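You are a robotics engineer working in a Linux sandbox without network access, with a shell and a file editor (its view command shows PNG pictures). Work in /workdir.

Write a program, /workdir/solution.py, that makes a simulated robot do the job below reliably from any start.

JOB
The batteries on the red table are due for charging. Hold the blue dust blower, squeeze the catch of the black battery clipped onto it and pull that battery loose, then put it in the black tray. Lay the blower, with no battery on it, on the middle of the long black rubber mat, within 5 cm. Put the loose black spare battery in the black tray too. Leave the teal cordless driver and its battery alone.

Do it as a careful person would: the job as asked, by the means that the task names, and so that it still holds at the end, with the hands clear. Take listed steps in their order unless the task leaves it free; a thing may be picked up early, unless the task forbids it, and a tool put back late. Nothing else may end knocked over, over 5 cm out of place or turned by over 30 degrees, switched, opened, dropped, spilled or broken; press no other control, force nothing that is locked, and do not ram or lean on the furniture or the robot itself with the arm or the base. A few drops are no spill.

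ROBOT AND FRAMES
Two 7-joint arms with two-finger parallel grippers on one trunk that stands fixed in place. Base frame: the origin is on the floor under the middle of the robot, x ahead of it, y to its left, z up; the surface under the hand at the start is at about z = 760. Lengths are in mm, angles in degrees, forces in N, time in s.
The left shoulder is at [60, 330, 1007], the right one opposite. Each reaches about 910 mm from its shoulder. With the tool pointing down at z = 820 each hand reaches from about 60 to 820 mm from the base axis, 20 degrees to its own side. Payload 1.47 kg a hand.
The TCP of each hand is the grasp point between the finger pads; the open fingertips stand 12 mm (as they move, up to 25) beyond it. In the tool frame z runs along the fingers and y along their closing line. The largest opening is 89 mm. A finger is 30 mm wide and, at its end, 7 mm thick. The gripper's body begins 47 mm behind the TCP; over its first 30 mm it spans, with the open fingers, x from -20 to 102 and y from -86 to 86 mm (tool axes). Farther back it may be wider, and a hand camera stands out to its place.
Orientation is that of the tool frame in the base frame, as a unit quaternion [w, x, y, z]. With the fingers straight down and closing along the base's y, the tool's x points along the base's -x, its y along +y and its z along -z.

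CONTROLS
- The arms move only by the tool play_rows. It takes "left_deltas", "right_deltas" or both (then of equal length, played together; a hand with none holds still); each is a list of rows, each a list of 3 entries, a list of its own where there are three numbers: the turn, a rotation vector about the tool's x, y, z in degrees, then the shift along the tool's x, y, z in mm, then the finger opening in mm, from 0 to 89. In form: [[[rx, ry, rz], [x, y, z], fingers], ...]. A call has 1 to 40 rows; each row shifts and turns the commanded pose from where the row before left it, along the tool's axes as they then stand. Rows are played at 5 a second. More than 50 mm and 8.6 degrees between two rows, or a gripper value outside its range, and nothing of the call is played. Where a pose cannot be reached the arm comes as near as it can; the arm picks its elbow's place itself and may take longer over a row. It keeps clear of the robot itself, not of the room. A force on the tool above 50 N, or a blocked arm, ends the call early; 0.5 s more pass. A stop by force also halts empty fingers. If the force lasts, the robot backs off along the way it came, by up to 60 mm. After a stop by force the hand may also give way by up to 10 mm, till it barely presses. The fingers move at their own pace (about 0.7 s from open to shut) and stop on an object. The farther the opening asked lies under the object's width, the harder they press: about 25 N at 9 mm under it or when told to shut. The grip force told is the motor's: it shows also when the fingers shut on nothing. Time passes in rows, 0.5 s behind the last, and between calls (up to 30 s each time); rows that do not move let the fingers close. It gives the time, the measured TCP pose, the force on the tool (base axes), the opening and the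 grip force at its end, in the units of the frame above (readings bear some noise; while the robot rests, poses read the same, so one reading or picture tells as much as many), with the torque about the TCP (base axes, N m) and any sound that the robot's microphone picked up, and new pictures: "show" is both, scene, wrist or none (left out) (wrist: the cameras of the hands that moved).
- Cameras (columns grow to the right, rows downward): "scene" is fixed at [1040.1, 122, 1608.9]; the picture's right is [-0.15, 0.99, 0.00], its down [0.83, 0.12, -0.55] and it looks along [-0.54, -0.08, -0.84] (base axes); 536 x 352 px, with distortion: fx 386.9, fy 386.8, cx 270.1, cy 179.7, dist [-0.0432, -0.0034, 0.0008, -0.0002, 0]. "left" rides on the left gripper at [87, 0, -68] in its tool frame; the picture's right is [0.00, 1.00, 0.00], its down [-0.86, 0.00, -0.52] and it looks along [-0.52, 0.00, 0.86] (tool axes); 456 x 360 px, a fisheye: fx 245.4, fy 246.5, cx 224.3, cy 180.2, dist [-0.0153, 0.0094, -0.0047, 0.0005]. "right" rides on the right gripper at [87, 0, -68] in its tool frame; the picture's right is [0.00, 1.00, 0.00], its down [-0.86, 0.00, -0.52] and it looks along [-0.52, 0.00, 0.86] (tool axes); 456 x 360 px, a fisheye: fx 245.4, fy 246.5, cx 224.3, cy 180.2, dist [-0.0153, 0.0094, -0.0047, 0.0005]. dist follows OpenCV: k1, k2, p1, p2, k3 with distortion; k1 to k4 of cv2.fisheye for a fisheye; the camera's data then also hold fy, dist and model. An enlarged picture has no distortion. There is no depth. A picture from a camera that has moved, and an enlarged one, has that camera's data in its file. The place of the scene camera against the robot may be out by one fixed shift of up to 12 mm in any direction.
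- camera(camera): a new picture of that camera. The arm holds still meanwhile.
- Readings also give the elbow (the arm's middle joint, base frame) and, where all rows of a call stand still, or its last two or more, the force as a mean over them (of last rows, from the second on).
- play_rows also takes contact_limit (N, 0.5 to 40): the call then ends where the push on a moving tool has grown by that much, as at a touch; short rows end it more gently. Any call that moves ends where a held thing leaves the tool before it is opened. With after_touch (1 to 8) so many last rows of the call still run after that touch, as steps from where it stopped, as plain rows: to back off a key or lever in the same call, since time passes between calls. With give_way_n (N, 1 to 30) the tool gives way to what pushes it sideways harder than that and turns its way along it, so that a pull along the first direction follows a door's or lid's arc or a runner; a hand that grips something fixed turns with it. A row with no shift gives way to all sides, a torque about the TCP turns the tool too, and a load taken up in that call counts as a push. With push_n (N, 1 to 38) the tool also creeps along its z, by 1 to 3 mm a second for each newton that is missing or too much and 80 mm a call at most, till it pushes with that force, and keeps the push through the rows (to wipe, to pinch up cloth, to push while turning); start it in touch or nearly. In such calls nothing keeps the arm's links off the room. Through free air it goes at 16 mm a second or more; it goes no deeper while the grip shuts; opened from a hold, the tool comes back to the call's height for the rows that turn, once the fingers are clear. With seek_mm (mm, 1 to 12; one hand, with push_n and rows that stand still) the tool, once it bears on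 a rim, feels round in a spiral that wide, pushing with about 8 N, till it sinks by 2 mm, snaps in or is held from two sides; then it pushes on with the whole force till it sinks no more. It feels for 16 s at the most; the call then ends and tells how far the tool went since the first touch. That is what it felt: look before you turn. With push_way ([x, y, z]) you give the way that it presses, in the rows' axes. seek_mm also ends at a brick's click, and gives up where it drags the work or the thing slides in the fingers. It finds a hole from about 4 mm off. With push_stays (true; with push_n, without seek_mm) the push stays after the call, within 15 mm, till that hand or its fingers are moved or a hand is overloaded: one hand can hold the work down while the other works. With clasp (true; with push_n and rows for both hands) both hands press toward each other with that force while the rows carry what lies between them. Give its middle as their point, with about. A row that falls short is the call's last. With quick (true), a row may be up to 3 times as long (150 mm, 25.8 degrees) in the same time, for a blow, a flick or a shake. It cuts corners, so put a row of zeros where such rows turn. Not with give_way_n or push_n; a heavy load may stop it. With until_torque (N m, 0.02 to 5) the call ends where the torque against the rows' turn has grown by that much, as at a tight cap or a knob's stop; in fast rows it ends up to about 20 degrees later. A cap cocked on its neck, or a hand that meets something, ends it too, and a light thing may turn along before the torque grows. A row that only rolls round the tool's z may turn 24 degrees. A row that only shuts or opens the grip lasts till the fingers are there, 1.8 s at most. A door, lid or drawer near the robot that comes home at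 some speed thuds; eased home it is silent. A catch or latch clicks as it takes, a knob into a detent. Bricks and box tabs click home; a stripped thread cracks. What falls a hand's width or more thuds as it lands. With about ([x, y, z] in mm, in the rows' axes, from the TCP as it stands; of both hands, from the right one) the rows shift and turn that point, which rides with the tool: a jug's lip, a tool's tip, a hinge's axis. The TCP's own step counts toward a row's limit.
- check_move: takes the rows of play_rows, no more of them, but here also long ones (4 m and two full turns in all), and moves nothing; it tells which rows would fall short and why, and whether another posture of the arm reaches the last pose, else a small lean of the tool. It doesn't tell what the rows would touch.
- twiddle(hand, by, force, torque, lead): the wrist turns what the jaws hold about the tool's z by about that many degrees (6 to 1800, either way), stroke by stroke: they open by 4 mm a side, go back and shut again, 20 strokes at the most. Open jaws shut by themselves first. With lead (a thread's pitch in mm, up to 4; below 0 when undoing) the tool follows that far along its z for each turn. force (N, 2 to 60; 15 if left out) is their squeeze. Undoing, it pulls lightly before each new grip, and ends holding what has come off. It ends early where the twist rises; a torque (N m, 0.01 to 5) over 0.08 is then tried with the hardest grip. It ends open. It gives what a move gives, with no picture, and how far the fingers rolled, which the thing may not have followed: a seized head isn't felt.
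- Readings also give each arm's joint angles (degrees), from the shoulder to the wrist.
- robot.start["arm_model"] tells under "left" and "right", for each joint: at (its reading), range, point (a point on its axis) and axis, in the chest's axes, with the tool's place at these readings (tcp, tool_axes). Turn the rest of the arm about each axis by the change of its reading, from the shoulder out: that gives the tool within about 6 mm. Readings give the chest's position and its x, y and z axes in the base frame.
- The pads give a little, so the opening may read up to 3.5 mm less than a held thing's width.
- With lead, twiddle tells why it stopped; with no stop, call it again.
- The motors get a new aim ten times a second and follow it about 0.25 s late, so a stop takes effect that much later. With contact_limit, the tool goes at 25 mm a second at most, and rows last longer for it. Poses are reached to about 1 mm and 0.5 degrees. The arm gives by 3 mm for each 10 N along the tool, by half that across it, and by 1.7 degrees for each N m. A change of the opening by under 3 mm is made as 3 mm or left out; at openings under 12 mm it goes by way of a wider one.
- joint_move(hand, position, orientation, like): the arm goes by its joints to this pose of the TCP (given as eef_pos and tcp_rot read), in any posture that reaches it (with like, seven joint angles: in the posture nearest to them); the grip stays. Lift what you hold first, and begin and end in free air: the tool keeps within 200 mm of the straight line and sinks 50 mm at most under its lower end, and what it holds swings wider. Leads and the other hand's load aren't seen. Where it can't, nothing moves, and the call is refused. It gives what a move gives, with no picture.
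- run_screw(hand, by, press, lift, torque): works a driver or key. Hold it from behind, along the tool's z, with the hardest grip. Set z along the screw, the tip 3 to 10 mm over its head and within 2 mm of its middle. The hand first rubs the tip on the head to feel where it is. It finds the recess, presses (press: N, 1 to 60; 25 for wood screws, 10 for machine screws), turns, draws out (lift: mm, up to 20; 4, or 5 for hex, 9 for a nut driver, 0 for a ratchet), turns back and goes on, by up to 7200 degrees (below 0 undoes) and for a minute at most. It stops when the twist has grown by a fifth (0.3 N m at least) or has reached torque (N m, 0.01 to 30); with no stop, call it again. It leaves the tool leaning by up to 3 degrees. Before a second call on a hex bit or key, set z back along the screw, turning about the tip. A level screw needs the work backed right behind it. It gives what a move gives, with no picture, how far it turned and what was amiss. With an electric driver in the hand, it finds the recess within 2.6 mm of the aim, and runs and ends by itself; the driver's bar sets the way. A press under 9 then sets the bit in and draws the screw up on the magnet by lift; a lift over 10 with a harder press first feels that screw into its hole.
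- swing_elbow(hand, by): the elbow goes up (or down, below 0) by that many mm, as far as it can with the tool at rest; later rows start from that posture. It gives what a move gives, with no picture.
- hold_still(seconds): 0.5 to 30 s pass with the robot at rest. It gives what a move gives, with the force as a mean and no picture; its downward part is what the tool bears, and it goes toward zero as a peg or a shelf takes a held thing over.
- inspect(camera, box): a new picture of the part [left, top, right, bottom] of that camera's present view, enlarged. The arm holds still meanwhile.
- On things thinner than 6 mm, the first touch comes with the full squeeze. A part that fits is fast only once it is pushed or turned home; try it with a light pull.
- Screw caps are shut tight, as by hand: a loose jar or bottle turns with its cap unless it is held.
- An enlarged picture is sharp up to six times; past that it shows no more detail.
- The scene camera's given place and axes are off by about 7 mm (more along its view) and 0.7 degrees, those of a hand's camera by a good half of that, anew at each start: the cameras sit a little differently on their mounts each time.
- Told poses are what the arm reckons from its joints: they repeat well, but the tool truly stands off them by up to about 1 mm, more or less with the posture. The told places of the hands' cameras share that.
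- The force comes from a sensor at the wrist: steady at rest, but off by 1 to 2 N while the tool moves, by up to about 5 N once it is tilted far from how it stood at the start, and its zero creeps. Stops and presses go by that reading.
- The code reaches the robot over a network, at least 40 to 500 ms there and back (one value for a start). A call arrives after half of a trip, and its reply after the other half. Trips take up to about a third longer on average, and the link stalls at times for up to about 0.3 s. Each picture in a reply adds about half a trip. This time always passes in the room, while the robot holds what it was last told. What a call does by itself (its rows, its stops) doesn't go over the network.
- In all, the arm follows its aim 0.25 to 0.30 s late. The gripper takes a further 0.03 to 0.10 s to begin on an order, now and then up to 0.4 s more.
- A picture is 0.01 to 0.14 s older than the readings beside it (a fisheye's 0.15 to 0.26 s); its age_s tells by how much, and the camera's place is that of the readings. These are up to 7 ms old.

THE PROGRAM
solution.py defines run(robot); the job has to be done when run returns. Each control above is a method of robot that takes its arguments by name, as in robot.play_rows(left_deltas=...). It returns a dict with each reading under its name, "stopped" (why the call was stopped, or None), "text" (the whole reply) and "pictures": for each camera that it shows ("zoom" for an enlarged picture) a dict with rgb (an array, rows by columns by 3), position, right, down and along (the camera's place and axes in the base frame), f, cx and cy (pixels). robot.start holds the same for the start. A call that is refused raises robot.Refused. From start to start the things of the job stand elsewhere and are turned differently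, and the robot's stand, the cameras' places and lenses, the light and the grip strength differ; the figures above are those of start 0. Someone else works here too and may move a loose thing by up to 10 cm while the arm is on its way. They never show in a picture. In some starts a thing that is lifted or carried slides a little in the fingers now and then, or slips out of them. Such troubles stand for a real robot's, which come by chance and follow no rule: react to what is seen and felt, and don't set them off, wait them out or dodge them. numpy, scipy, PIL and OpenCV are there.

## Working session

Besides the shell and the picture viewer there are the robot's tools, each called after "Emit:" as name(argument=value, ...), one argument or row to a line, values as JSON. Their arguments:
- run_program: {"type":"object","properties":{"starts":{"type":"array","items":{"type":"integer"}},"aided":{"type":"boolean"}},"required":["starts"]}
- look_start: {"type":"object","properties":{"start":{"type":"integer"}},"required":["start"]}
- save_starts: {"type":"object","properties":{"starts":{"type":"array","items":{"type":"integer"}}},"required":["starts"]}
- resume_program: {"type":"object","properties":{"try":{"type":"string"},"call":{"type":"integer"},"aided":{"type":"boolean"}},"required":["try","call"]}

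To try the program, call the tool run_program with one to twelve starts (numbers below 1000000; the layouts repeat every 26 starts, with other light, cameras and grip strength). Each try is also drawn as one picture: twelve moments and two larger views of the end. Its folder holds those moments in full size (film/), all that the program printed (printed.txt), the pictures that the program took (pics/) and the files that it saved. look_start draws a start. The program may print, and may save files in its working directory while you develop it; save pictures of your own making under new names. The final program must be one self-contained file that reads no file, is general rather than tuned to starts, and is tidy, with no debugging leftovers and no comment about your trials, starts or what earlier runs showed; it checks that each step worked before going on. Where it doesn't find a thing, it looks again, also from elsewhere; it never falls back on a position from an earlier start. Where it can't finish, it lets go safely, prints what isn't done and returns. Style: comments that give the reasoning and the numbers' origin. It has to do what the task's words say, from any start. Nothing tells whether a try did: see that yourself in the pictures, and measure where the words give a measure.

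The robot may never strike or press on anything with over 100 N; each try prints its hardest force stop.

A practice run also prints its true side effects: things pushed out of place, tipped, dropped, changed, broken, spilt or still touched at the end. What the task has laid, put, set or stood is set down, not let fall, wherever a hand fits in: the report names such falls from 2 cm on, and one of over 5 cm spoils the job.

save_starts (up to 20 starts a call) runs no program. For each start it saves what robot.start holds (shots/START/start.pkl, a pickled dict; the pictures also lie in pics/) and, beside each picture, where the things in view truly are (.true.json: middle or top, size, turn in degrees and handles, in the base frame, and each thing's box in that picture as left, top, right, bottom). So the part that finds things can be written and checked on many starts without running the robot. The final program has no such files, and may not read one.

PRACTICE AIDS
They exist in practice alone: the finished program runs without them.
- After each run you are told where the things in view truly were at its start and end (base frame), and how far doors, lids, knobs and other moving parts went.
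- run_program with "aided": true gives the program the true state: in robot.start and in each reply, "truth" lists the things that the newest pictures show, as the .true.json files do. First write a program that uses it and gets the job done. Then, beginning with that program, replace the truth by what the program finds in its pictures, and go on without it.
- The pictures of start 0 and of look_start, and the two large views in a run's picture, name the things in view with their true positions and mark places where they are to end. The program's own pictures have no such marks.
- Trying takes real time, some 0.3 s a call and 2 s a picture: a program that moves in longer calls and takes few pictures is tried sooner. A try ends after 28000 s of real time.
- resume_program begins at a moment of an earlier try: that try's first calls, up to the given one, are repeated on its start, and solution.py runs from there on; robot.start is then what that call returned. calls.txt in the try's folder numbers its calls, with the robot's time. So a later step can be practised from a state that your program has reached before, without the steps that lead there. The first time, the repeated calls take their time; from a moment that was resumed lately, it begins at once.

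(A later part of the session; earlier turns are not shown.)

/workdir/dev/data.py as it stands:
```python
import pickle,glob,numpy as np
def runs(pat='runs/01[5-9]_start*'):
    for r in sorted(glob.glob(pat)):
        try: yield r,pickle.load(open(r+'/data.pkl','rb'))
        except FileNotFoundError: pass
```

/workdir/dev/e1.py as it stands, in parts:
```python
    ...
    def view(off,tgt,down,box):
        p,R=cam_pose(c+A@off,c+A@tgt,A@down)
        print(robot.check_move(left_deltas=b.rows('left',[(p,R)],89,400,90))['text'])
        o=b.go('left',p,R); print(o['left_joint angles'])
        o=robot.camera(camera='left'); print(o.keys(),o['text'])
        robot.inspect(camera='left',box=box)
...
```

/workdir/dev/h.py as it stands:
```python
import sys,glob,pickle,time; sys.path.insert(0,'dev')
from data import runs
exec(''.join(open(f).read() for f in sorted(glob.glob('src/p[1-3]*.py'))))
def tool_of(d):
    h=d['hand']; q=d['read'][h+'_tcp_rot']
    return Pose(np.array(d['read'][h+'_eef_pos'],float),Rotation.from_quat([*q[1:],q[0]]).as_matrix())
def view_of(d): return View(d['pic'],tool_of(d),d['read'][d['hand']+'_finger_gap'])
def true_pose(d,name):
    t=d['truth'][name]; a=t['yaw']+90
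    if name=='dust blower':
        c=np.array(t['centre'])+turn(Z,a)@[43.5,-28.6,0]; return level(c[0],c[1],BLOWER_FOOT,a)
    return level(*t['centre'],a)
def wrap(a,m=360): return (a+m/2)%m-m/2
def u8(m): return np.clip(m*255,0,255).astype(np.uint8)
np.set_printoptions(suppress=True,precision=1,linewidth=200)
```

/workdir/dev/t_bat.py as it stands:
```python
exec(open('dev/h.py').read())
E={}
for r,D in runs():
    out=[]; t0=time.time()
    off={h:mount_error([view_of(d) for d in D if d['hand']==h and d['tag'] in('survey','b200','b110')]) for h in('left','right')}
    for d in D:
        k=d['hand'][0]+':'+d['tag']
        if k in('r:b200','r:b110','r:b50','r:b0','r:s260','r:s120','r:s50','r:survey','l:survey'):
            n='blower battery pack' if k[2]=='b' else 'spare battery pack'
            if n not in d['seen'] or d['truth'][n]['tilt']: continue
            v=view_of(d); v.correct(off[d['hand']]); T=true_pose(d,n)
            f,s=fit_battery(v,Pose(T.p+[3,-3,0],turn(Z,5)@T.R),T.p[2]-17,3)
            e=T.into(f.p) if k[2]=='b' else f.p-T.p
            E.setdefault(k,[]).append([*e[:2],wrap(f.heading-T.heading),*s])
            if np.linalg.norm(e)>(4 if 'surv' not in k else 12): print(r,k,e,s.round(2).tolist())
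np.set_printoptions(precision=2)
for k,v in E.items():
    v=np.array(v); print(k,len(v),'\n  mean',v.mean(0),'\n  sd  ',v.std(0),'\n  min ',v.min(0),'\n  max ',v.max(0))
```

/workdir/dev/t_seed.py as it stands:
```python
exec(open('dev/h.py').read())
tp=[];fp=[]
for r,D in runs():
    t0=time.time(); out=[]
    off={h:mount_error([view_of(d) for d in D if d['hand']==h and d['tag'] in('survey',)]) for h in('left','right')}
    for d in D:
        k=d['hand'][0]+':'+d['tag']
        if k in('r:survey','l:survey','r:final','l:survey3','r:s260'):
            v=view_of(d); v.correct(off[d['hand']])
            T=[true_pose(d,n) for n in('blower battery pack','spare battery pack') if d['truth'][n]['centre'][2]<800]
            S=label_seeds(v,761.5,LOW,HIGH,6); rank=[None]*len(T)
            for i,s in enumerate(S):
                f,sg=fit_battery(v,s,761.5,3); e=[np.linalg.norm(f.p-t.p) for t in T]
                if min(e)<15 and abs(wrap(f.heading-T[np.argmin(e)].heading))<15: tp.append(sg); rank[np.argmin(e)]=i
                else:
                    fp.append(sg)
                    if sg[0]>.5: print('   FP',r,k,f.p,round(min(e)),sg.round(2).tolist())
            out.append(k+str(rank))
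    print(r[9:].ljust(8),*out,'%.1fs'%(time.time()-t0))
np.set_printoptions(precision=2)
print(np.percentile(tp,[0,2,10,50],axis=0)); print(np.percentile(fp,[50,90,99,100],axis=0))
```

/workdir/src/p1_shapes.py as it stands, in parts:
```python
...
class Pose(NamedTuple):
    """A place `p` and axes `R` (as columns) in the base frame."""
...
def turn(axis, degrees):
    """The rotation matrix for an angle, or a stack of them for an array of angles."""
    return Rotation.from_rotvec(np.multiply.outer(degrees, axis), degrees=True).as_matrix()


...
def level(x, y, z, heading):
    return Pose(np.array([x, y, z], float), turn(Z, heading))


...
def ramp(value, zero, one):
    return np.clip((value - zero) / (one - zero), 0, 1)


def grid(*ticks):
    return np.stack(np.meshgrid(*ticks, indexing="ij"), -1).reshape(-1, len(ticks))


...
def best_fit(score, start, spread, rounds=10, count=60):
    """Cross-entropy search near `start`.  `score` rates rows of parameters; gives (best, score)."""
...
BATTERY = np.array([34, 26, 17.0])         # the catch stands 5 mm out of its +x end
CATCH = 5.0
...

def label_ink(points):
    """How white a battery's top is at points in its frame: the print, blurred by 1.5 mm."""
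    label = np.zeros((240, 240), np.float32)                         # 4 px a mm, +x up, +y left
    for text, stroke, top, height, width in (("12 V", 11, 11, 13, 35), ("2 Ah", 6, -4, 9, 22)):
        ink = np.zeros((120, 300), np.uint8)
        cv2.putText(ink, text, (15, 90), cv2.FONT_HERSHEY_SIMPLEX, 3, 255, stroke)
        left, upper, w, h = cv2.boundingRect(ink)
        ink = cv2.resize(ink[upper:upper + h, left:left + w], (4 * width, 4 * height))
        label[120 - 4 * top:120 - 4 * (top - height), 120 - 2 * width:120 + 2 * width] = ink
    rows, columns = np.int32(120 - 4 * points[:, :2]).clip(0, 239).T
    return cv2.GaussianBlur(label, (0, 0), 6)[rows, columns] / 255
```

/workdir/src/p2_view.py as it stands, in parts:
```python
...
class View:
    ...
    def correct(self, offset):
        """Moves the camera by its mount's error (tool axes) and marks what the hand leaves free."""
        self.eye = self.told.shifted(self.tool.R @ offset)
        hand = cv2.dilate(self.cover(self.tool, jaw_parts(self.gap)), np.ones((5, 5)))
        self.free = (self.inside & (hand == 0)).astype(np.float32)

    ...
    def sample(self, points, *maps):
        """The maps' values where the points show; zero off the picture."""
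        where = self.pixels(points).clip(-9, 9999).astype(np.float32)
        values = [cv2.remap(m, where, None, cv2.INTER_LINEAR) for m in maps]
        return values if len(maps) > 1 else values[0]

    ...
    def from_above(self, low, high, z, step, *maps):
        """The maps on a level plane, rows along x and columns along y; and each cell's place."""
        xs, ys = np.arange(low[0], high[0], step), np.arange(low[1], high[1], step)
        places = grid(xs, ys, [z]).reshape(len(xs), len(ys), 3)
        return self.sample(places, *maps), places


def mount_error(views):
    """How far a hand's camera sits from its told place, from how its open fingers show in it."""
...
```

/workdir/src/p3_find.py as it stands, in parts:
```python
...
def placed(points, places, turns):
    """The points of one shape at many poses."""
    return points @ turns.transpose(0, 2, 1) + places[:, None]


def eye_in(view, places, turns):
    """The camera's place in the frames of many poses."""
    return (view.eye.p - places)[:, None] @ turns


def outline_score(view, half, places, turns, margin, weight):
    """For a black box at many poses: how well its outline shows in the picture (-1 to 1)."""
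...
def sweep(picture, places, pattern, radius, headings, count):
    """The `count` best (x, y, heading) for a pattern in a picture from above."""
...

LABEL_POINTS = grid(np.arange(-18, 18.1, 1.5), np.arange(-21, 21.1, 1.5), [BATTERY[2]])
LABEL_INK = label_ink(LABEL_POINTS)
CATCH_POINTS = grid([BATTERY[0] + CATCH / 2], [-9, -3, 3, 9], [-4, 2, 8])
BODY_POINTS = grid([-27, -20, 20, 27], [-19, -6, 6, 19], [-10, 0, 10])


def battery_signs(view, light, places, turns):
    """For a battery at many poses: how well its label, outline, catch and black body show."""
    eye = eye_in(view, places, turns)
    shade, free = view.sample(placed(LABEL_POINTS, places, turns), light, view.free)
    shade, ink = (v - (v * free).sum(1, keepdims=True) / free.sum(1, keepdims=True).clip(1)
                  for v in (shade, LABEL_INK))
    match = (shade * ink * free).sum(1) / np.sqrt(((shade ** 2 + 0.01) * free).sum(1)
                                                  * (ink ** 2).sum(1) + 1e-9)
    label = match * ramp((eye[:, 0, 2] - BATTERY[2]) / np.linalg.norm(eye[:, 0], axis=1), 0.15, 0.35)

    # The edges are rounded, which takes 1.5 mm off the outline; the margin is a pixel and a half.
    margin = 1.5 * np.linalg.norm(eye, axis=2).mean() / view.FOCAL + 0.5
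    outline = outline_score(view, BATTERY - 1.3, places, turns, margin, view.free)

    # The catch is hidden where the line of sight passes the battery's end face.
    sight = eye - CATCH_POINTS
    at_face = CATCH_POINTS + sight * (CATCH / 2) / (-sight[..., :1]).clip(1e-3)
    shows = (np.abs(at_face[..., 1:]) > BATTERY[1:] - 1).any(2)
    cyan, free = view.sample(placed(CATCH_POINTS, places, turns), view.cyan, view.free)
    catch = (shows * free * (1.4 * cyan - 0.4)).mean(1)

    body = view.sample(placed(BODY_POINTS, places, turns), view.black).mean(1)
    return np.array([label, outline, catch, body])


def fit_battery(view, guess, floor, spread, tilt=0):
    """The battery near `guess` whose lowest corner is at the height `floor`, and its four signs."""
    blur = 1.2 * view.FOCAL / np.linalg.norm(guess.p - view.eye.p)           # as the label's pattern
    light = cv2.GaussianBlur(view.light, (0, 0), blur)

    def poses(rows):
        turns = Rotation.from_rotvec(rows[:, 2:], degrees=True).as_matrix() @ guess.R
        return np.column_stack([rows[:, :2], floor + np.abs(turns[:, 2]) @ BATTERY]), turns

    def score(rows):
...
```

View /workdir/dev/m.png

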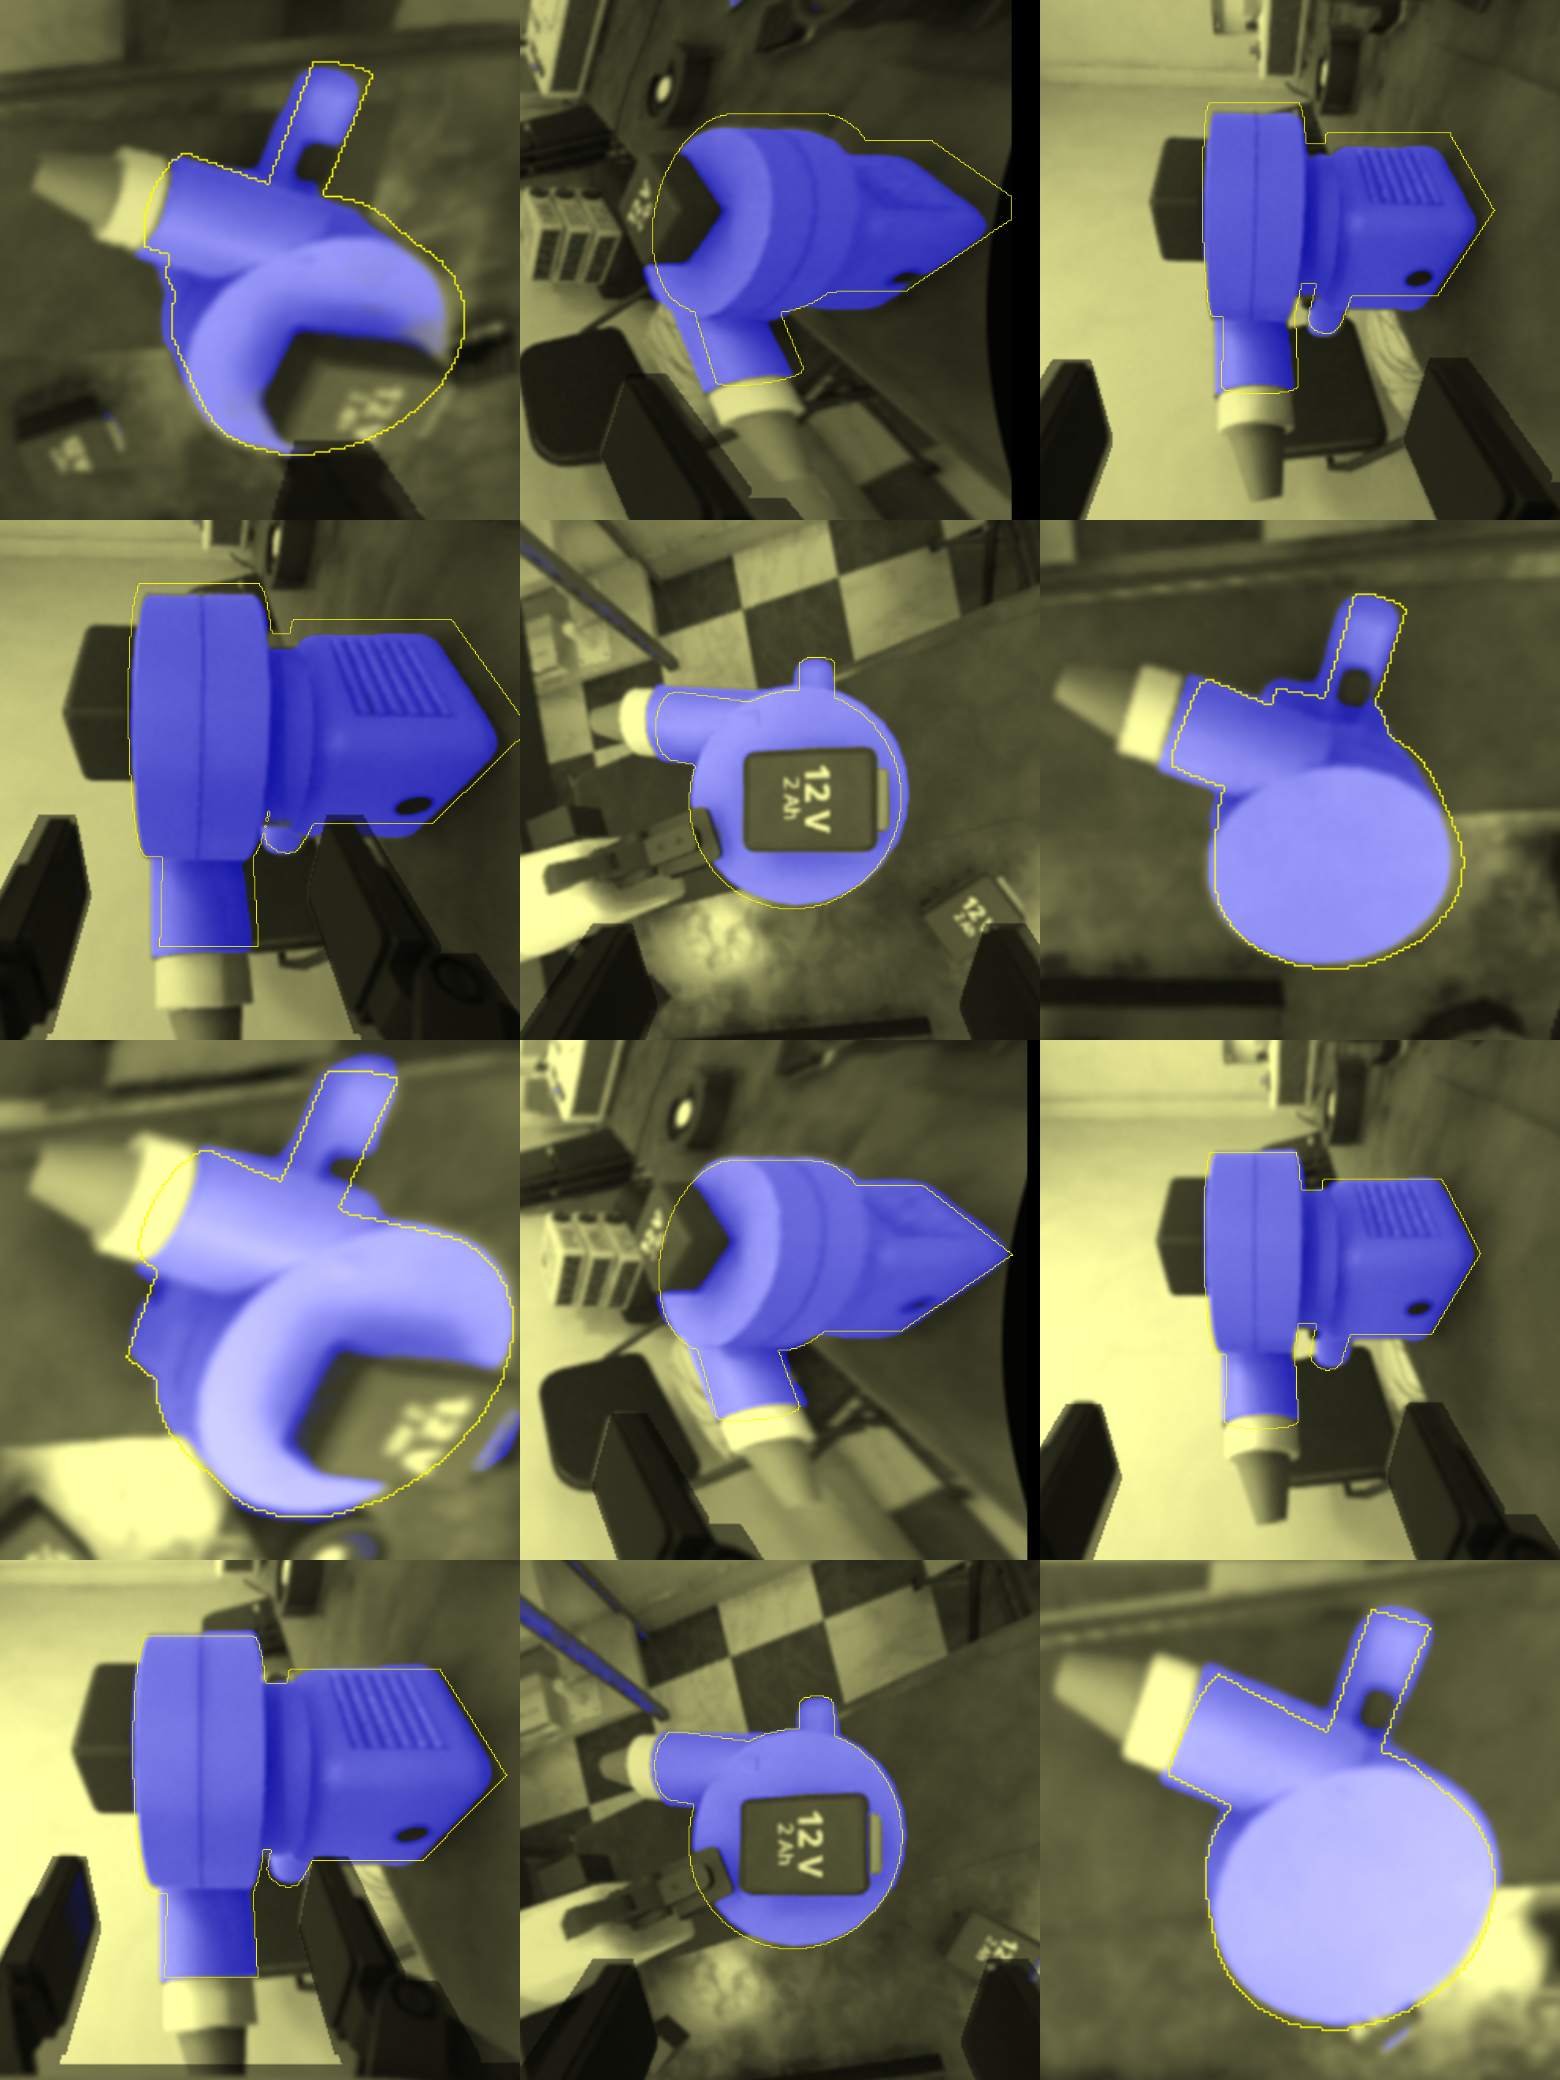

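```bash
cd /workdir; python - <<'E'
s=open('src/p1_shapes.py').read()
a=s.index('def label_ink')
s=s[:a]+'''def draw_label():
    """The print on a battery's top, "12 V" over "2 Ah": 4 px a mm, +x up, +y to the left."""
    label = np.zeros((240, 240), np.float32)
    letters = [("1", 14, (78, 53), (50, 29)), ("2", 14, (78, 94), (50, 35)), ("V", 14, (78, 145), (50, 45)),
               ("2", 9, (138, 79), (35, 24)), ("A", 9, (138, 111), (35, 30)), ("h", 9, (137, 142), (36, 22))]
    for letter, stroke, (top, left), (height, width) in letters:
        ink = np.zeros((120, 120), np.uint8)
        cv2.putText(ink, letter, (15, 90), cv2.FONT_HERSHEY_SIMPLEX, 3, 255, stroke)
        x, y, w, h = cv2.boundingRect(ink)
        label[top:top + height, left:left + width] = cv2.resize(ink[y:y + h, x:x + w], (width, height))
    return label / 255


LABEL = draw_label()


def label_ink(points, blur):
    """How white a battery's top is at points in its frame, when blurred by so many mm."""
    rows, columns = np.int32(120 - 4 * points[:, :2]).clip(0, 239).T
    return cv2.GaussianBlur(LABEL, (0, 0), 4 * blur)[rows, columns]
'''
open('src/p1_shapes.py','w').write(s)
E
cat > dev/t_lab.py <<'E'
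exec(open('dev/h.py').read().replace("p[1-3]","p[1-2]"))
# mean label in metric coordinates, aligned by NCC, with free scale
pts=grid(np.arange(-30,30,.25)[::-1],np.arange(-30,30,.25)[::-1],[17]); acc=[]; sc=[]
G=grid(np.arange(-18,18.1,.75),np.arange(-21,21.1,.75),[17]); ink=label_ink(G,.6); ink-=ink.mean(); ink/=np.linalg.norm(ink)
for r,D in runs():
    off=mount_error([view_of(d) for d in D if d['hand']=='right' and d['tag'] in('survey','b200','b110')])
    for d in D:
        if d['tag'] in('b110','b50') and not d['truth']['blower battery pack']['tilt']:
            v=view_of(d); v.correct(off); T=true_pose(d,'blower battery pack'); L=np.exp(v.light)
            def P(rows,G): return (G[None]*np.c_[rows[:,3],rows[:,3],np.ones(len(rows))][:,None])@turn(Z,T.heading+rows[:,2]).transpose(0,2,1)+T.p+np.c_[rows[:,:2],0*rows[:,0]][:,None]
            def score(rows):
                s=v.sample(P(rows,G),L); s-=s.mean(1,keepdims=True); return s@ink/np.linalg.norm(s,axis=1)
            b,q=best_fit(score,[0,0,0,1],[1.5,1.5,1,.03]); sc.append([*T.R.T[:2,:2]@b[:2],b[2],b[3],q])
            if d['tag']=='b50': acc.append(v.sample(P(b[None],pts).reshape(240,240,3),L))
np.set_printoptions(precision=3); print(np.mean(sc,0),np.std(sc,0))
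M=np.mean(acc,0); cv2.imwrite('dev/m.png',cv2.resize(np.dstack([u8(M/255),u8(M/255),u8(LABEL)]),None,fx=3,fy=3))
E
python dev/t_lab.py
```

```text
[ 0.746  1.048 -0.138  0.962  0.951] [0.714 0.682 0.348 0.008 0.006]
```

View /workdir/dev/m.png

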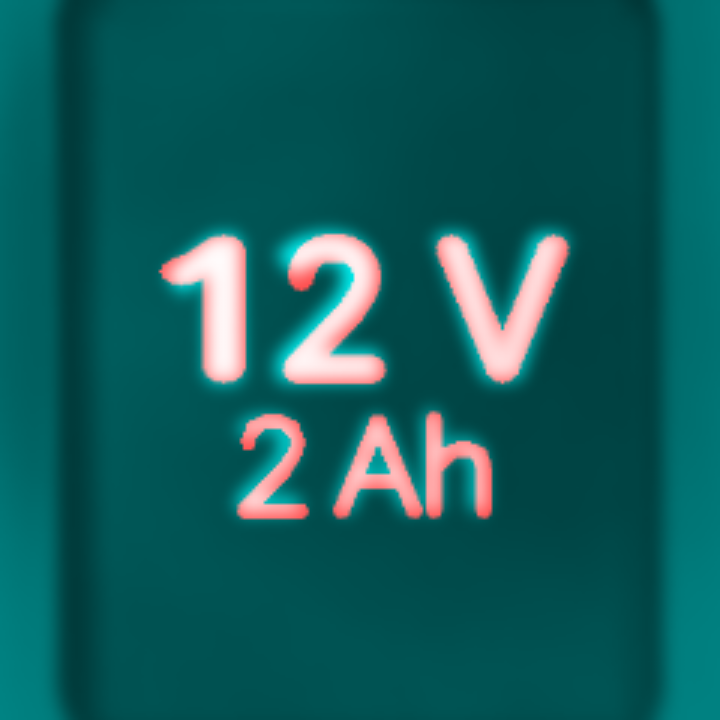

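```bash
cd /workdir; python - <<'E'
s=open('src/p1_shapes.py').read()
s=s.replace('4 px a mm, +x up','4.15 px a mm, +x up').replace('np.int32(120 - 4 * points[:, :2])','np.int32([122, 120] - 4.15 * points[:, :2])').replace('(0, 0), 4 * blur','(0, 0), 4.15 * blur')
open('src/p1_shapes.py','w').write(s)
s=open('src/p3_find.py').read()
a=s.index('LABEL_POINTS =')
s=s[:a]+'''LABEL_POINTS = grid(np.arange(-18, 18.1, 1.5), np.arange(-21, 21.1, 1.5), [BATTERY[2]])
CATCH_POINTS = grid([BATTERY[0] + CATCH / 2], [-9, -3, 3, 9], [-4, 2, 8])
BODY_POINTS = grid([-27, -20, 20, 27], [-19, -6, 6, 19], [-10, 0, 10])


def fit_battery(view, guess, floor, spread, tilt=0):
    """The battery near `guess` whose lowest corner is at the height `floor`, and its four signs."""
    pixel = np.linalg.norm(guess.p - view.eye.p) / view.FOCAL        # mm that a pixel spans there
    shades = cv2.GaussianBlur(np.exp(view.light), (0, 0), 0.8 / pixel)
    print_ink = label_ink(LABEL_POINTS, math.hypot(0.8, 0.8 * pixel))

    def signs(places, turns):
        """How well the label, the outline, the catch and the black body show, each up to 1."""
        eye = eye_in(view, places, turns)
        shade, free = view.sample(placed(LABEL_POINTS, places, turns), shades, view.free)
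        shade, ink = (v - (v * free).sum(1, keepdims=True) / free.sum(1, keepdims=True).clip(1)
                      for v in (shade, print_ink))
        match = (shade * ink * free).sum(1) / np.sqrt(((shade ** 2 + 25) * free).sum(1)
                                                      * (ink ** 2).sum(1) + 1e-9)
        facing = (eye[:, 0, 2] - BATTERY[2]) / np.linalg.norm(eye[:, 0], axis=1)

        # The edges are rounded, which takes 1.3 mm off the outline.
        outline = outline_score(view, BATTERY - 1.3, places, turns, 1.5 * pixel + 0.5, view.free)

        # The catch is hidden where the line of sight passes through the battery's end face.
        sight = eye - CATCH_POINTS
        at_face = CATCH_POINTS + sight * (CATCH / 2) / (-sight[..., :1]).clip(1e-3)
        shows = (np.abs(at_face[..., 1:]) > BATTERY[1:] - 1).any(2)
        cyan, free = view.sample(placed(CATCH_POINTS, places, turns), view.cyan, view.free)
        return np.array([match * ramp(facing, 0.15, 0.35), outline,
                         (shows * free * (1.4 * cyan - 0.4)).mean(1),
                         view.sample(placed(BODY_POINTS, places, turns), view.black).mean(1)])

    def poses(rows):
        turns = Rotation.from_rotvec(rows[:, 2:], degrees=True).as_matrix() @ guess.R
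        return np.column_stack([rows[:, :2], floor + np.abs(turns[:, 2]) @ BATTERY]), turns

    best, _ = best_fit(lambda rows: [1, 0.5, 0.3, 0.3] @ signs(*poses(rows)), [*guess.p[:2], 0, 0, 0],
                       [spread, spread, tilt, tilt, 1.5 * spread], rounds=14 if tilt else 9, count=120)
    places, turns = poses(best[None])
    return Pose(places[0], turns[0]), signs(places, turns)[:, 0]


def label_seeds(view, floor, low, high, count):
    """Places where the label of an upright battery may be."""
    z = floor + 2 * BATTERY[2]
    (shade, black, free), places = view.from_above(low, high, z, 1.5, np.exp(view.light), view.black, view.free)
    # Keep detail of the letters' size, at even contrast, where the ground is black.
    fine = cv2.GaussianBlur(shade, (0, 0), 0.7) - cv2.GaussianBlur(shade, (0, 0), 2)
    fine *= free / np.sqrt(cv2.GaussianBlur(fine ** 2, (0, 0), 8) + 4)
    fine *= ramp(cv2.GaussianBlur(black, (0, 0), 14), 0.2, 0.5)
    return [level(x, y, floor + BATTERY[2], heading) for x, y, heading in
            sweep(fine, places, lambda points: label_ink(points, 1.3) - label_ink(points, 3), 25,
                  np.arange(-180, 180, 8), count)]
'''
open('src/p3_find.py','w').write(s)
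E
sed -i 's/sg\[0\]>.5/sg[0]>.62/' dev/t_seed.py
(python dev/t_seed.py > /tmp/a.txt &  python dev/t_bat.py > /tmp/b.txt; wait); cat /tmp/a.txt /tmp/b.txt
```

```text
   FP runs/015_start0 r:survey [ 762.7 -143.4  778.5] 185 [0.69, 0.45, 0.0, 0.8]
   FP runs/015_start0 r:survey [ 711.  -238.9  778.5] 234 [0.72, 0.51, -0.4, 0.84]
   FP runs/015_start0 r:s260 [ 768.  -141.9  778.5] 188 [0.66, 0.28, 0.0, 0.87]
   FP runs/015_start0 r:final [ 765.6 -142.2  778.5] 187 [0.65, 0.48, -0.4, 0.84]
   FP runs/015_start0 r:final [ 711.2 -238.3  778.5] 234 [0.72, 0.63, 0.0, 0.79]
start0   l:survey[0] r:survey[0] l:survey3[0, None] r:s260[1, 0] r:final[1, 0] 6.7s
   FP runs/015_start1 r:survey [ 716.7 -143.4  778.5] 173 [0.69, 0.08, -0.4, 0.98]
   FP runs/015_start1 r:survey [ 663.3 -237.5  778.5] 228 [0.7, 0.5, 0.0, 0.76]
   FP runs/015_start1 r:s260 [ 412.4 -161.   778.5] 50 [0.64, 0.27, 0.0, 0.77]
   FP runs/015_start1 r:s260 [ 719.7 -144.6  778.5] 176 [0.65, 0.28, 0.0, 0.95]
   FP runs/015_start1 r:final [ 716.5 -143.8  778.5] 242 [0.69, 0.13, -0.4, 0.98]
   FP runs/015_start1 r:final [ 662.2 -235.6  778.5] 197 [0.7, 0.63, 0.0, 0.72]
start1   l:survey[0] r:survey[0] l:survey3[1, 0] r:s260[1, 0] r:final[1, 0] 6.9s
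   FP runs/016_start10 r:survey [ 764.8 -144.   778.5] 156 [0.69, 0.18, 0.0, 0.88]
   FP runs/016_start10 r:survey [ 708.3 -238.5  778.5] 242 [0.73, 0.51, 0.0, 0.85]
   FP runs/016_start10 r:s260 [ 458.6 -157.9  778.5] 48 [0.68, 0.2, 0.0, 0.7]
   FP runs/016_start10 r:s260 [ 768.7 -141.9  778.5] 156 [0.66, 0.15, 0.0, 0.89]
   FP runs/016_start10 r:final [ 764.5 -143.3  778.5] 240 [0.67, 0.16, 0.0, 0.87]
   FP runs/016_start10 r:final [ 710.  -240.   778.5] 197 [0.7, 0.47, 0.0, 0.96]
start10  l:survey[0] r:survey[0] l:survey3[1, 0] r:s260[1, 0] r:final[1, 0] 7.8s
   FP runs/016_start12 r:survey [ 761.8 -151.4  778.5] 173 [0.71, 0.39, -0.4, 0.81]
   FP runs/016_start12 r:survey [ 708.5 -246.   778.5] 265 [0.71, 0.53, -0.4, 0.7]
start12  l:survey[0] r:survey[0] l:survey3[1, 0] 4.6s
   FP runs/016_start13 l:survey [317.8 132.5 778.5] 479 [0.62, 0.02, -0.13, 0.63]
   FP runs/016_start13 r:survey [811.4 -97.1 778.5] 129 [0.74, -0.03, -0.13, 1.0]
   FP runs/016_start13 r:survey [ 756.  -192.1  778.5] 223 [0.71, 0.63, 0.0, 0.91]
start13  l:survey[0] r:survey[0] l:survey3[0, 1] 4.3s
   FP runs/016_start2 r:survey [ 766.5 -143.9  778.5] 238 [0.69, 0.24, 0.0, 0.89]
   FP runs/016_start2 r:survey [ 710.  -240.1  778.5] 268 [0.71, 0.59, 0.0, 0.76]
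   FP runs/016_start2 r:s260 [ 766.2 -145.7  778.5] 239 [0.65, 0.08, -0.4, 0.99]
   FP runs/016_start2 r:final [ 767.4 -143.6  778.5] 244 [0.69, 0.23, 0.0, 0.88]
   FP runs/016_start2 r:final [ 712.7 -239.6  778.5] 200 [0.74, 0.53, -0.4, 0.76]
start2   l:survey[0] r:survey[0] l:survey3[1, 0] r:s260[1, 0] r:final[1, 0] 7.1s
   FP runs/016_start3 r:survey [ 716.7 -194.1  778.5] 151 [0.7, 0.29, -0.4, 0.89]
   FP runs/016_start3 r:survey [ 665.2 -288.7  778.5] 229 [0.73, 0.5, 0.0, 0.78]
   FP runs/016_start3 r:s260 [ 411.7 -214.2  778.5] 49 [0.68, 0.26, 0.0, 0.73]
   FP runs/016_start3 r:s260 [ 408.6 -213.3  778.5] 46 [0.65, 0.24, 0.0, 0.78]
   FP runs/016_start3 r:s260 [ 718.9 -193.4  778.5] 189 [0.62, 0.33, 0.0, 0.93]
   FP runs/016_start3 r:final [ 717.6 -195.7  778.5] 243 [0.71, 0.05, -0.4, 1.0]
start3   l:survey[0] r:survey[0] l:survey3[1, 0] r:s260[1, 0] r:s260[1, 0] r:final[1, 0] 8.7s
   FP runs/016_start5 r:survey [764.5 -98.3 778.5] 331 [0.68, 0.27, 0.0, 0.84]
   FP runs/016_start5 r:s260 [761.4 -96.8 778.5] 328 [0.7, -0.15, 0.0, 0.98]
   FP runs/016_start5 r:final [ 713.  -196.5  778.5] 203 [0.68, 0.48, 0.0, 0.99]
   FP runs/016_start5 r:final [ 764.5 -101.1  778.5] 240 [0.71, 0.25, -0.4, 0.82]
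start5   l:survey[0] r:survey[0] l:survey3[1, 0] r:s260[1, 0] r:final[1, 0] 7.2s
   FP runs/016_start6 r:survey [760.4 -96.  778.5] 263 [0.68, 0.41, 0.0, 0.82]
   FP runs/016_start6 r:survey [ 710.5 -192.7  778.5] 292 [0.66, 0.53, 0.0, 0.86]
   FP runs/016_start6 r:s260 [766.3 -97.2 778.5] 269 [0.67, -0.06, -0.13, 1.0]
   FP runs/016_start6 r:final [761.4 -97.3 778.5] 237 [0.7, 0.32, -0.4, 0.85]
start6   l:survey[0] r:survey[0] l:survey3[1, 0] r:s260[None, 0] r:final[1, 0] 7.1s
   FP runs/016_start7 r:survey [ 811.1 -149.4  778.5] 185 [0.71, 0.45, 0.0, 0.81]
   FP runs/016_start7 r:survey [ 759.1 -243.6  778.5] 261 [0.73, 0.42, 0.0, 0.87]
   FP runs/016_start7 r:final [ 813.1 -150.1  778.5] 239 [0.73, -0.13, -0.4, 0.96]
   FP runs/016_start7 r:final [ 758.2 -244.9  778.5] 198 [0.74, 0.61, -0.4, 0.89]
start7   l:survey[0] r:survey[0] l:survey3[0, None] r:s260[None, 0] r:final[1, 0] 7.0s
   FP runs/016_start8 r:survey [ 766.5 -188.6  778.5] 329 [0.69, 0.46, 0.0, 0.72]
   FP runs/016_start8 r:survey [ 712.3 -285.1  778.5] 344 [0.71, 0.69, 0.0, 0.67]
   FP runs/016_start8 r:s260 [ 770.6 -197.   778.5] 337 [0.69, 0.38, -0.4, 0.69]
   FP runs/016_start8 r:final [ 767.9 -191.5  778.5] 244 [0.72, 0.01, -0.4, 0.85]
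start8   l:survey[0] r:survey[0] l:survey3[1, 0] r:s260[1, 0] r:final[1, 0] 7.3s
   FP runs/016_start9 r:survey [ 719.8 -143.   778.5] 221 [0.69, 0.25, 0.0, 0.86]
   FP runs/016_start9 r:survey [ 666.5 -239.   778.5] 257 [0.71, 0.44, 0.0, 0.63]
   FP runs/016_start9 r:s260 [ 721.3 -143.9  778.5] 222 [0.64, 0.23, 0.0, 0.82]
   FP runs/016_start9 r:final [ 720.5 -145.2  778.5] 246 [0.68, 0.13, -0.4, 0.9]
   FP runs/016_start9 r:final [ 664.6 -236.9  778.5] 200 [0.7, 0.51, 0.0, 0.66]
start9   l:survey[0] r:survey[0] l:survey3[0, None] r:s260[1, 0] r:final[0, 1] 7.1s
   FP runs/017_start11 r:survey [ 758.8 -144.2  778.5] 237 [0.7, 0.38, 0.0, 0.8]
   FP runs/017_start11 r:survey [ 708.5 -237.1  778.5] 270 [0.7, 0.48, 0.0, 0.88]
   FP runs/017_start11 r:s260 [ 764.4 -148.8  778.5] 244 [0.65, -0.08, -0.13, 1.0]
   FP runs/017_start11 r:final [ 758.4 -144.3  778.5] 236 [0.69, 0.41, 0.0, 0.82]
   FP runs/017_start11 r:final [ 707.1 -238.   778.5] 195 [0.71, 0.52, -0.4, 0.83]
start11  l:survey[0] r:survey[0] l:survey3[0, 1] r:s260[1, 0] r:final[1, 0] 6.8s
   FP runs/017_start14 r:survey [766.2 -99.8 778.5] 128 [0.69, -0.04, -0.4, 1.0]
start14  l:survey[0] r:survey[0] 2.8s
   FP runs/017_start15 r:survey [ 716.9 -141.   778.5] 292 [0.69, 0.22, 0.0, 0.89]
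   FP runs/017_start15 r:survey [ 664.4 -237.1  778.5] 309 [0.68, 0.49, 0.0, 0.88]
   FP runs/017_start15 r:final [ 716.7 -141.   778.5] 244 [0.68, 0.2, 0.0, 0.89]
   FP runs/017_start15 r:final [ 663.2 -236.   778.5] 199 [0.71, 0.46, -0.4, 0.9]
start15  l:survey[0] r:survey[0] l:survey3[1, 0] r:s260[1, 0] r:final[1, 0] 7.0s
   FP runs/017_start16 r:survey [ 764.8 -190.2  778.5] 196 [0.68, 0.42, 0.0, 0.8]
   FP runs/017_start16 r:survey [ 710.2 -287.2  778.5] 239 [0.71, 0.62, 0.0, 0.83]
   FP runs/017_start16 r:s260 [ 765.7 -196.8  778.5] 201 [0.63, 0.07, -0.4, 0.96]
   FP runs/017_start16 r:s260 [295.3  22.7 778.5] 271 [0.62, -0.03, 0.0, 0.42]
   FP runs/017_start16 r:final [ 765.1 -193.1  778.5] 242 [0.72, -0.04, -0.4, 0.97]
   FP runs/017_start16 r:final [ 711.3 -286.7  778.5] 198 [0.74, 0.53, 0.0, 0.88]
start16  l:survey[0] r:survey[0] l:survey3[0, None] r:s260[0, 1] r:final[1, 0] 6.7s
   FP runs/017_start17 r:survey [ 762.9 -100.9  778.5] 152 [0.69, 0.29, -0.4, 0.7]
   FP runs/017_start17 r:survey [ 712.2 -195.6  778.5] 201 [0.69, 0.48, 0.0, 0.81]
   FP runs/017_start17 r:s260 [ 460.4 -114.1  778.5] 47 [0.62, 0.23, 0.0, 0.67]
   FP runs/017_start17 r:final [ 766.4 -102.4  778.5] 240 [0.67, -0.01, -0.4, 0.71]
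   FP runs/017_start17 r:final [ 711.8 -195.7  778.5] 200 [0.69, 0.46, 0.0, 0.81]
start17  l:survey[0] r:survey[0] l:survey3[1, 0] r:s260[1, 0] r:final[1, 0] 6.3s
   FP runs/017_start18 r:survey [ 718.1 -194.2  778.5] 191 [0.69, 0.25, 0.0, 0.79]
   FP runs/017_start18 r:survey [ 662.8 -288.7  778.5] 239 [0.72, 0.43, 0.0, 0.97]
   FP runs/017_start18 r:s260 [ 716.3 -197.6  778.5] 192 [0.63, 0.08, -0.4, 0.8]
   FP runs/017_start18 r:final [ 718.1 -197.6  778.5] 244 [0.69, -0.09, -0.13, 0.87]
start18  l:survey[0] r:survey[0] l:survey3[2, None] r:s260[1, 0] r:final[1, 0] 6.4s
   FP runs/017_start19 r:survey [ 716.4 -144.   778.5] 317 [0.69, 0.22, 0.0, 0.88]
   FP runs/017_start19 r:survey [ 663.  -240.5  778.5] 336 [0.69, 0.47, 0.0, 0.95]
   FP runs/017_start19 r:final [ 717.1 -148.   778.5] 244 [0.68, 0.04, -0.4, 0.96]
   FP runs/017_start19 r:final [ 663.4 -240.8  778.5] 202 [0.7, 0.47, 0.0, 0.89]
start19  l:survey[0] r:survey[0] l:survey3[1, 0] r:s260[1, 0] r:s260[1, 0] r:final[1, 0] 7.9s
   FP runs/017_start20 r:survey [ 754.7 -145.3  778.5] 335 [0.68, 0.49, 0.0, 0.78]
   FP runs/017_start20 r:survey [ 704.5 -240.   778.5] 344 [0.71, 0.49, -0.4, 0.89]
   FP runs/017_start20 r:s260 [ 749.7 -141.4  778.5] 329 [0.68, 0.06, 0.0, 0.98]
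   FP runs/017_start20 r:s260 [ 696.2 -230.8  778.5] 290 [0.67, 0.64, 0.0, 0.86]
   FP runs/017_start20 r:s260 [ 764.9 -147.7  778.5] 295 [0.7, -0.06, 0.0, 1.0]
   FP runs/017_start20 r:s260 [ 706.5 -240.4  778.5] 303 [0.67, 0.53, -0.4, 0.84]
   FP runs/017_start20 r:final [ 754.4 -145.   778.5] 230 [0.7, 0.5, 0.0, 0.74]
   FP runs/017_start20 r:final [ 703.4 -239.   778.5] 190 [0.72, 0.44, 0.0, 0.87]
start20  l:survey[0] r:survey[0] l:survey3[1, 0] r:s260[1, 0] r:s260[None, 0] r:final[1, 0] 8.0s
   FP runs/017_start21 r:survey [ 765.5 -197.2  778.5] 164 [0.67, 0.39, 0.0, 0.77]
   FP runs/017_start21 r:survey [ 710.9 -293.9  778.5] 225 [0.74, 0.42, 0.0, 0.93]
   FP runs/017_start21 r:s260 [ 455.6 -212.   778.5] 44 [0.66, 0.16, 0.0, 0.72]
   FP runs/017_start21 r:final [ 765.2 -201.   778.5] 240 [0.72, -0.15, 0.0, 0.94]
   FP runs/017_start21 r:final [ 709.4 -293.2  778.5] 198 [0.72, 0.44, 0.0, 0.83]
start21  l:survey[0] r:survey[0] l:survey3[0, None] r:s260[1, 0] r:final[1, 0] 6.6s
   FP runs/017_start22 r:survey [ 763.8 -194.8  778.5] 197 [0.71, -0.0, -0.4, 0.97]
   FP runs/017_start22 r:survey [ 708.8 -290.   778.5] 262 [0.7, 0.67, 0.0, 0.74]
   FP runs/017_start22 r:final [ 537.8 -175.1  778.5] 25 [0.75, -0.26, 1.0, 0.69]
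   FP runs/017_start22 r:final [ 764.  -195.2  778.5] 231 [0.72, -0.01, -0.4, 0.99]
   FP runs/017_start22 r:final [ 709.5 -288.6  778.5] 218 [0.71, 0.51, -0.4, 0.77]
   FP runs/017_start22 r:final [ 538.6 -136.7  778.5] 27 [0.75, 0.24, 0.0, 0.41]
start22  l:survey[0] r:survey[0] l:survey3[0, None] r:s260[0, 1] r:final[0, None] 6.4s
   FP runs/017_start25 r:survey [815.2 -95.7 778.5] 190 [0.71, -0.13, 0.0, 0.96]
   FP runs/017_start25 r:final [814.  -95.6 778.5] 240 [0.72, -0.1, -0.13, 0.98]
   FP runs/017_start25 r:final [ 757.1 -188.8  778.5] 195 [0.72, 0.49, -0.4, 0.93]
start25  l:survey[1] r:survey[0] l:survey3[0, None] r:s260[1, 0] r:s260[0, 1] r:final[1, 0] 7.6s
   FP runs/017_start4 r:survey [ 717.2 -148.7  778.5] 156 [0.71, 0.27, -0.4, 0.87]
   FP runs/017_start4 r:survey [ 665.3 -243.9  778.5] 224 [0.71, 0.46, 0.0, 0.93]
   FP runs/017_start4 r:s260 [ 406.3 -164.1  778.5] 44 [0.72, 0.23, 0.0, 0.72]
   FP runs/017_start4 r:final [ 718.9 -147.3  778.5] 246 [0.68, 0.21, 0.0, 0.89]
   FP runs/017_start4 r:final [ 663.9 -243.2  778.5] 203 [0.71, 0.43, -0.4, 0.9]
start4   l:survey[0] r:survey[0] l:survey3[1, 0] r:s260[1, 0] r:final[0, 1] 6.4s
[[ 0.74 -0.46 -0.4   0.43]
 [ 0.77 -0.41 -0.03  0.56]
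 [ 0.87 -0.25  0.    0.63]
 [ 0.94  0.3   0.97  0.9 ]]
[[ 0.46  0.11 -0.13  0.82]
 [ 0.7   0.42  0.    0.99]
 [ 0.74  0.62  0.    1.  ]
 [ 0.75  0.69  1.    1.  ]]
runs/016_start3 r:s50 [ 11.3 -14.7   0. ] [0.18, 0.06, -0.4, 0.41]
runs/017_start19 r:s50 [12.3 -6.5  0. ] [0.14, 0.2, 0.0, 0.65]
runs/017_start20 r:s260 [-4.2  1.7  0. ] [0.96, 0.76, 1.0, 1.0]
runs/017_start20 r:s50 [24.1  1.4  0. ] [0.41, -0.02, 0.0, 0.01]
l:survey 24 
  mean [-0.65  1.61 -0.61  0.92  0.62  0.57  0.77] 
  sd   [2.41 3.32 1.63 0.02 0.18 0.43 0.13] 
  min  [-7.94 -4.27 -4.19  0.88  0.3   0.    0.56] 
  max  [2.51 7.61 2.44 0.96 0.92 1.   0.98]
r:survey 24 
  mean [-1.14  0.43 -0.07  0.95  0.74  0.74  0.96] 
  sd   [1.59 2.21 1.2  0.02 0.13 0.37 0.08] 
  min  [-4.63 -4.45 -2.84  0.91  0.53  0.    0.65] 
  max  [1.48 4.1  3.48 0.97 0.92 1.   1.  ]
r:b200 19 
  mean [-0.14  1.41  0.22  0.96  0.97  0.98  1.  ] 
  sd   [1.29 1.37 0.26 0.01 0.01 0.05 0.01] 
  min  [-3.4  -1.73 -0.21  0.93  0.95  0.78  0.96] 
  max  [2.42 3.4  0.64 0.97 0.98 1.   1.  ]
r:b110 18 
  mean [0.15 0.83 0.17 0.96 0.94 1.   1.  ] 
  sd   [0.85 0.62 0.3  0.   0.02 0.02 0.01] 
  min  [-1.66 -0.67 -0.45  0.95  0.9   0.92  0.97] 
  max  [1.48 1.63 0.87 0.97 0.97 1.   1.  ]
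r:b50 18 
  mean [ 0.35  1.37 -0.54  0.95  0.92  0.99  0.97] 
  sd   [0.57 0.69 0.49 0.   0.02 0.02 0.01] 
  min  [-0.74  0.32 -1.38  0.94  0.88  0.9   0.96] 
  max  [1.29 2.82 0.38 0.96 0.95 1.   0.99]
r:b0 18 
  mean [0.49 1.68 0.03 0.92 0.82 0.96 0.99] 
  sd   [0.6  0.84 0.43 0.01 0.06 0.07 0.01] 
  min  [-0.3   0.33 -0.59  0.91  0.7   0.69  0.97] 
  max  [1.67 3.6  0.95 0.94 0.94 1.   1.  ]
r:s260 25 
  mean [0.26 0.22 0.05 0.96 0.75 0.54 0.99] 
  sd   [1.72 1.27 0.52 0.01 0.12 0.41 0.02] 
  min  [-4.2  -3.37 -1.26  0.91  0.33  0.    0.93] 
  max  [3.6  2.43 1.32 0.97 0.9  1.   1.  ]
r:s120 25 
  mean [0.49 0.36 0.01 0.95 0.72 0.49 0.95] 
  sd   [1.11 1.13 0.64 0.01 0.12 0.46 0.05] 
  min  [-2.28 -2.92 -1.5   0.92  0.52  0.    0.86] 
  max  [2.85 2.31 1.07 0.97 0.95 1.   1.  ]
r:s50 25 
  mean [ 2.29 -0.82  0.3   0.84  0.63  0.34  0.87] 
  sd   [5.5  3.28 5.14 0.25 0.24 0.47 0.22] 
  min  [ -1.22 -14.67 -14.03   0.14  -0.02  -0.4    0.01] 
  max  [24.09  1.75 20.69  0.96  0.91  1.    1.  ]
```

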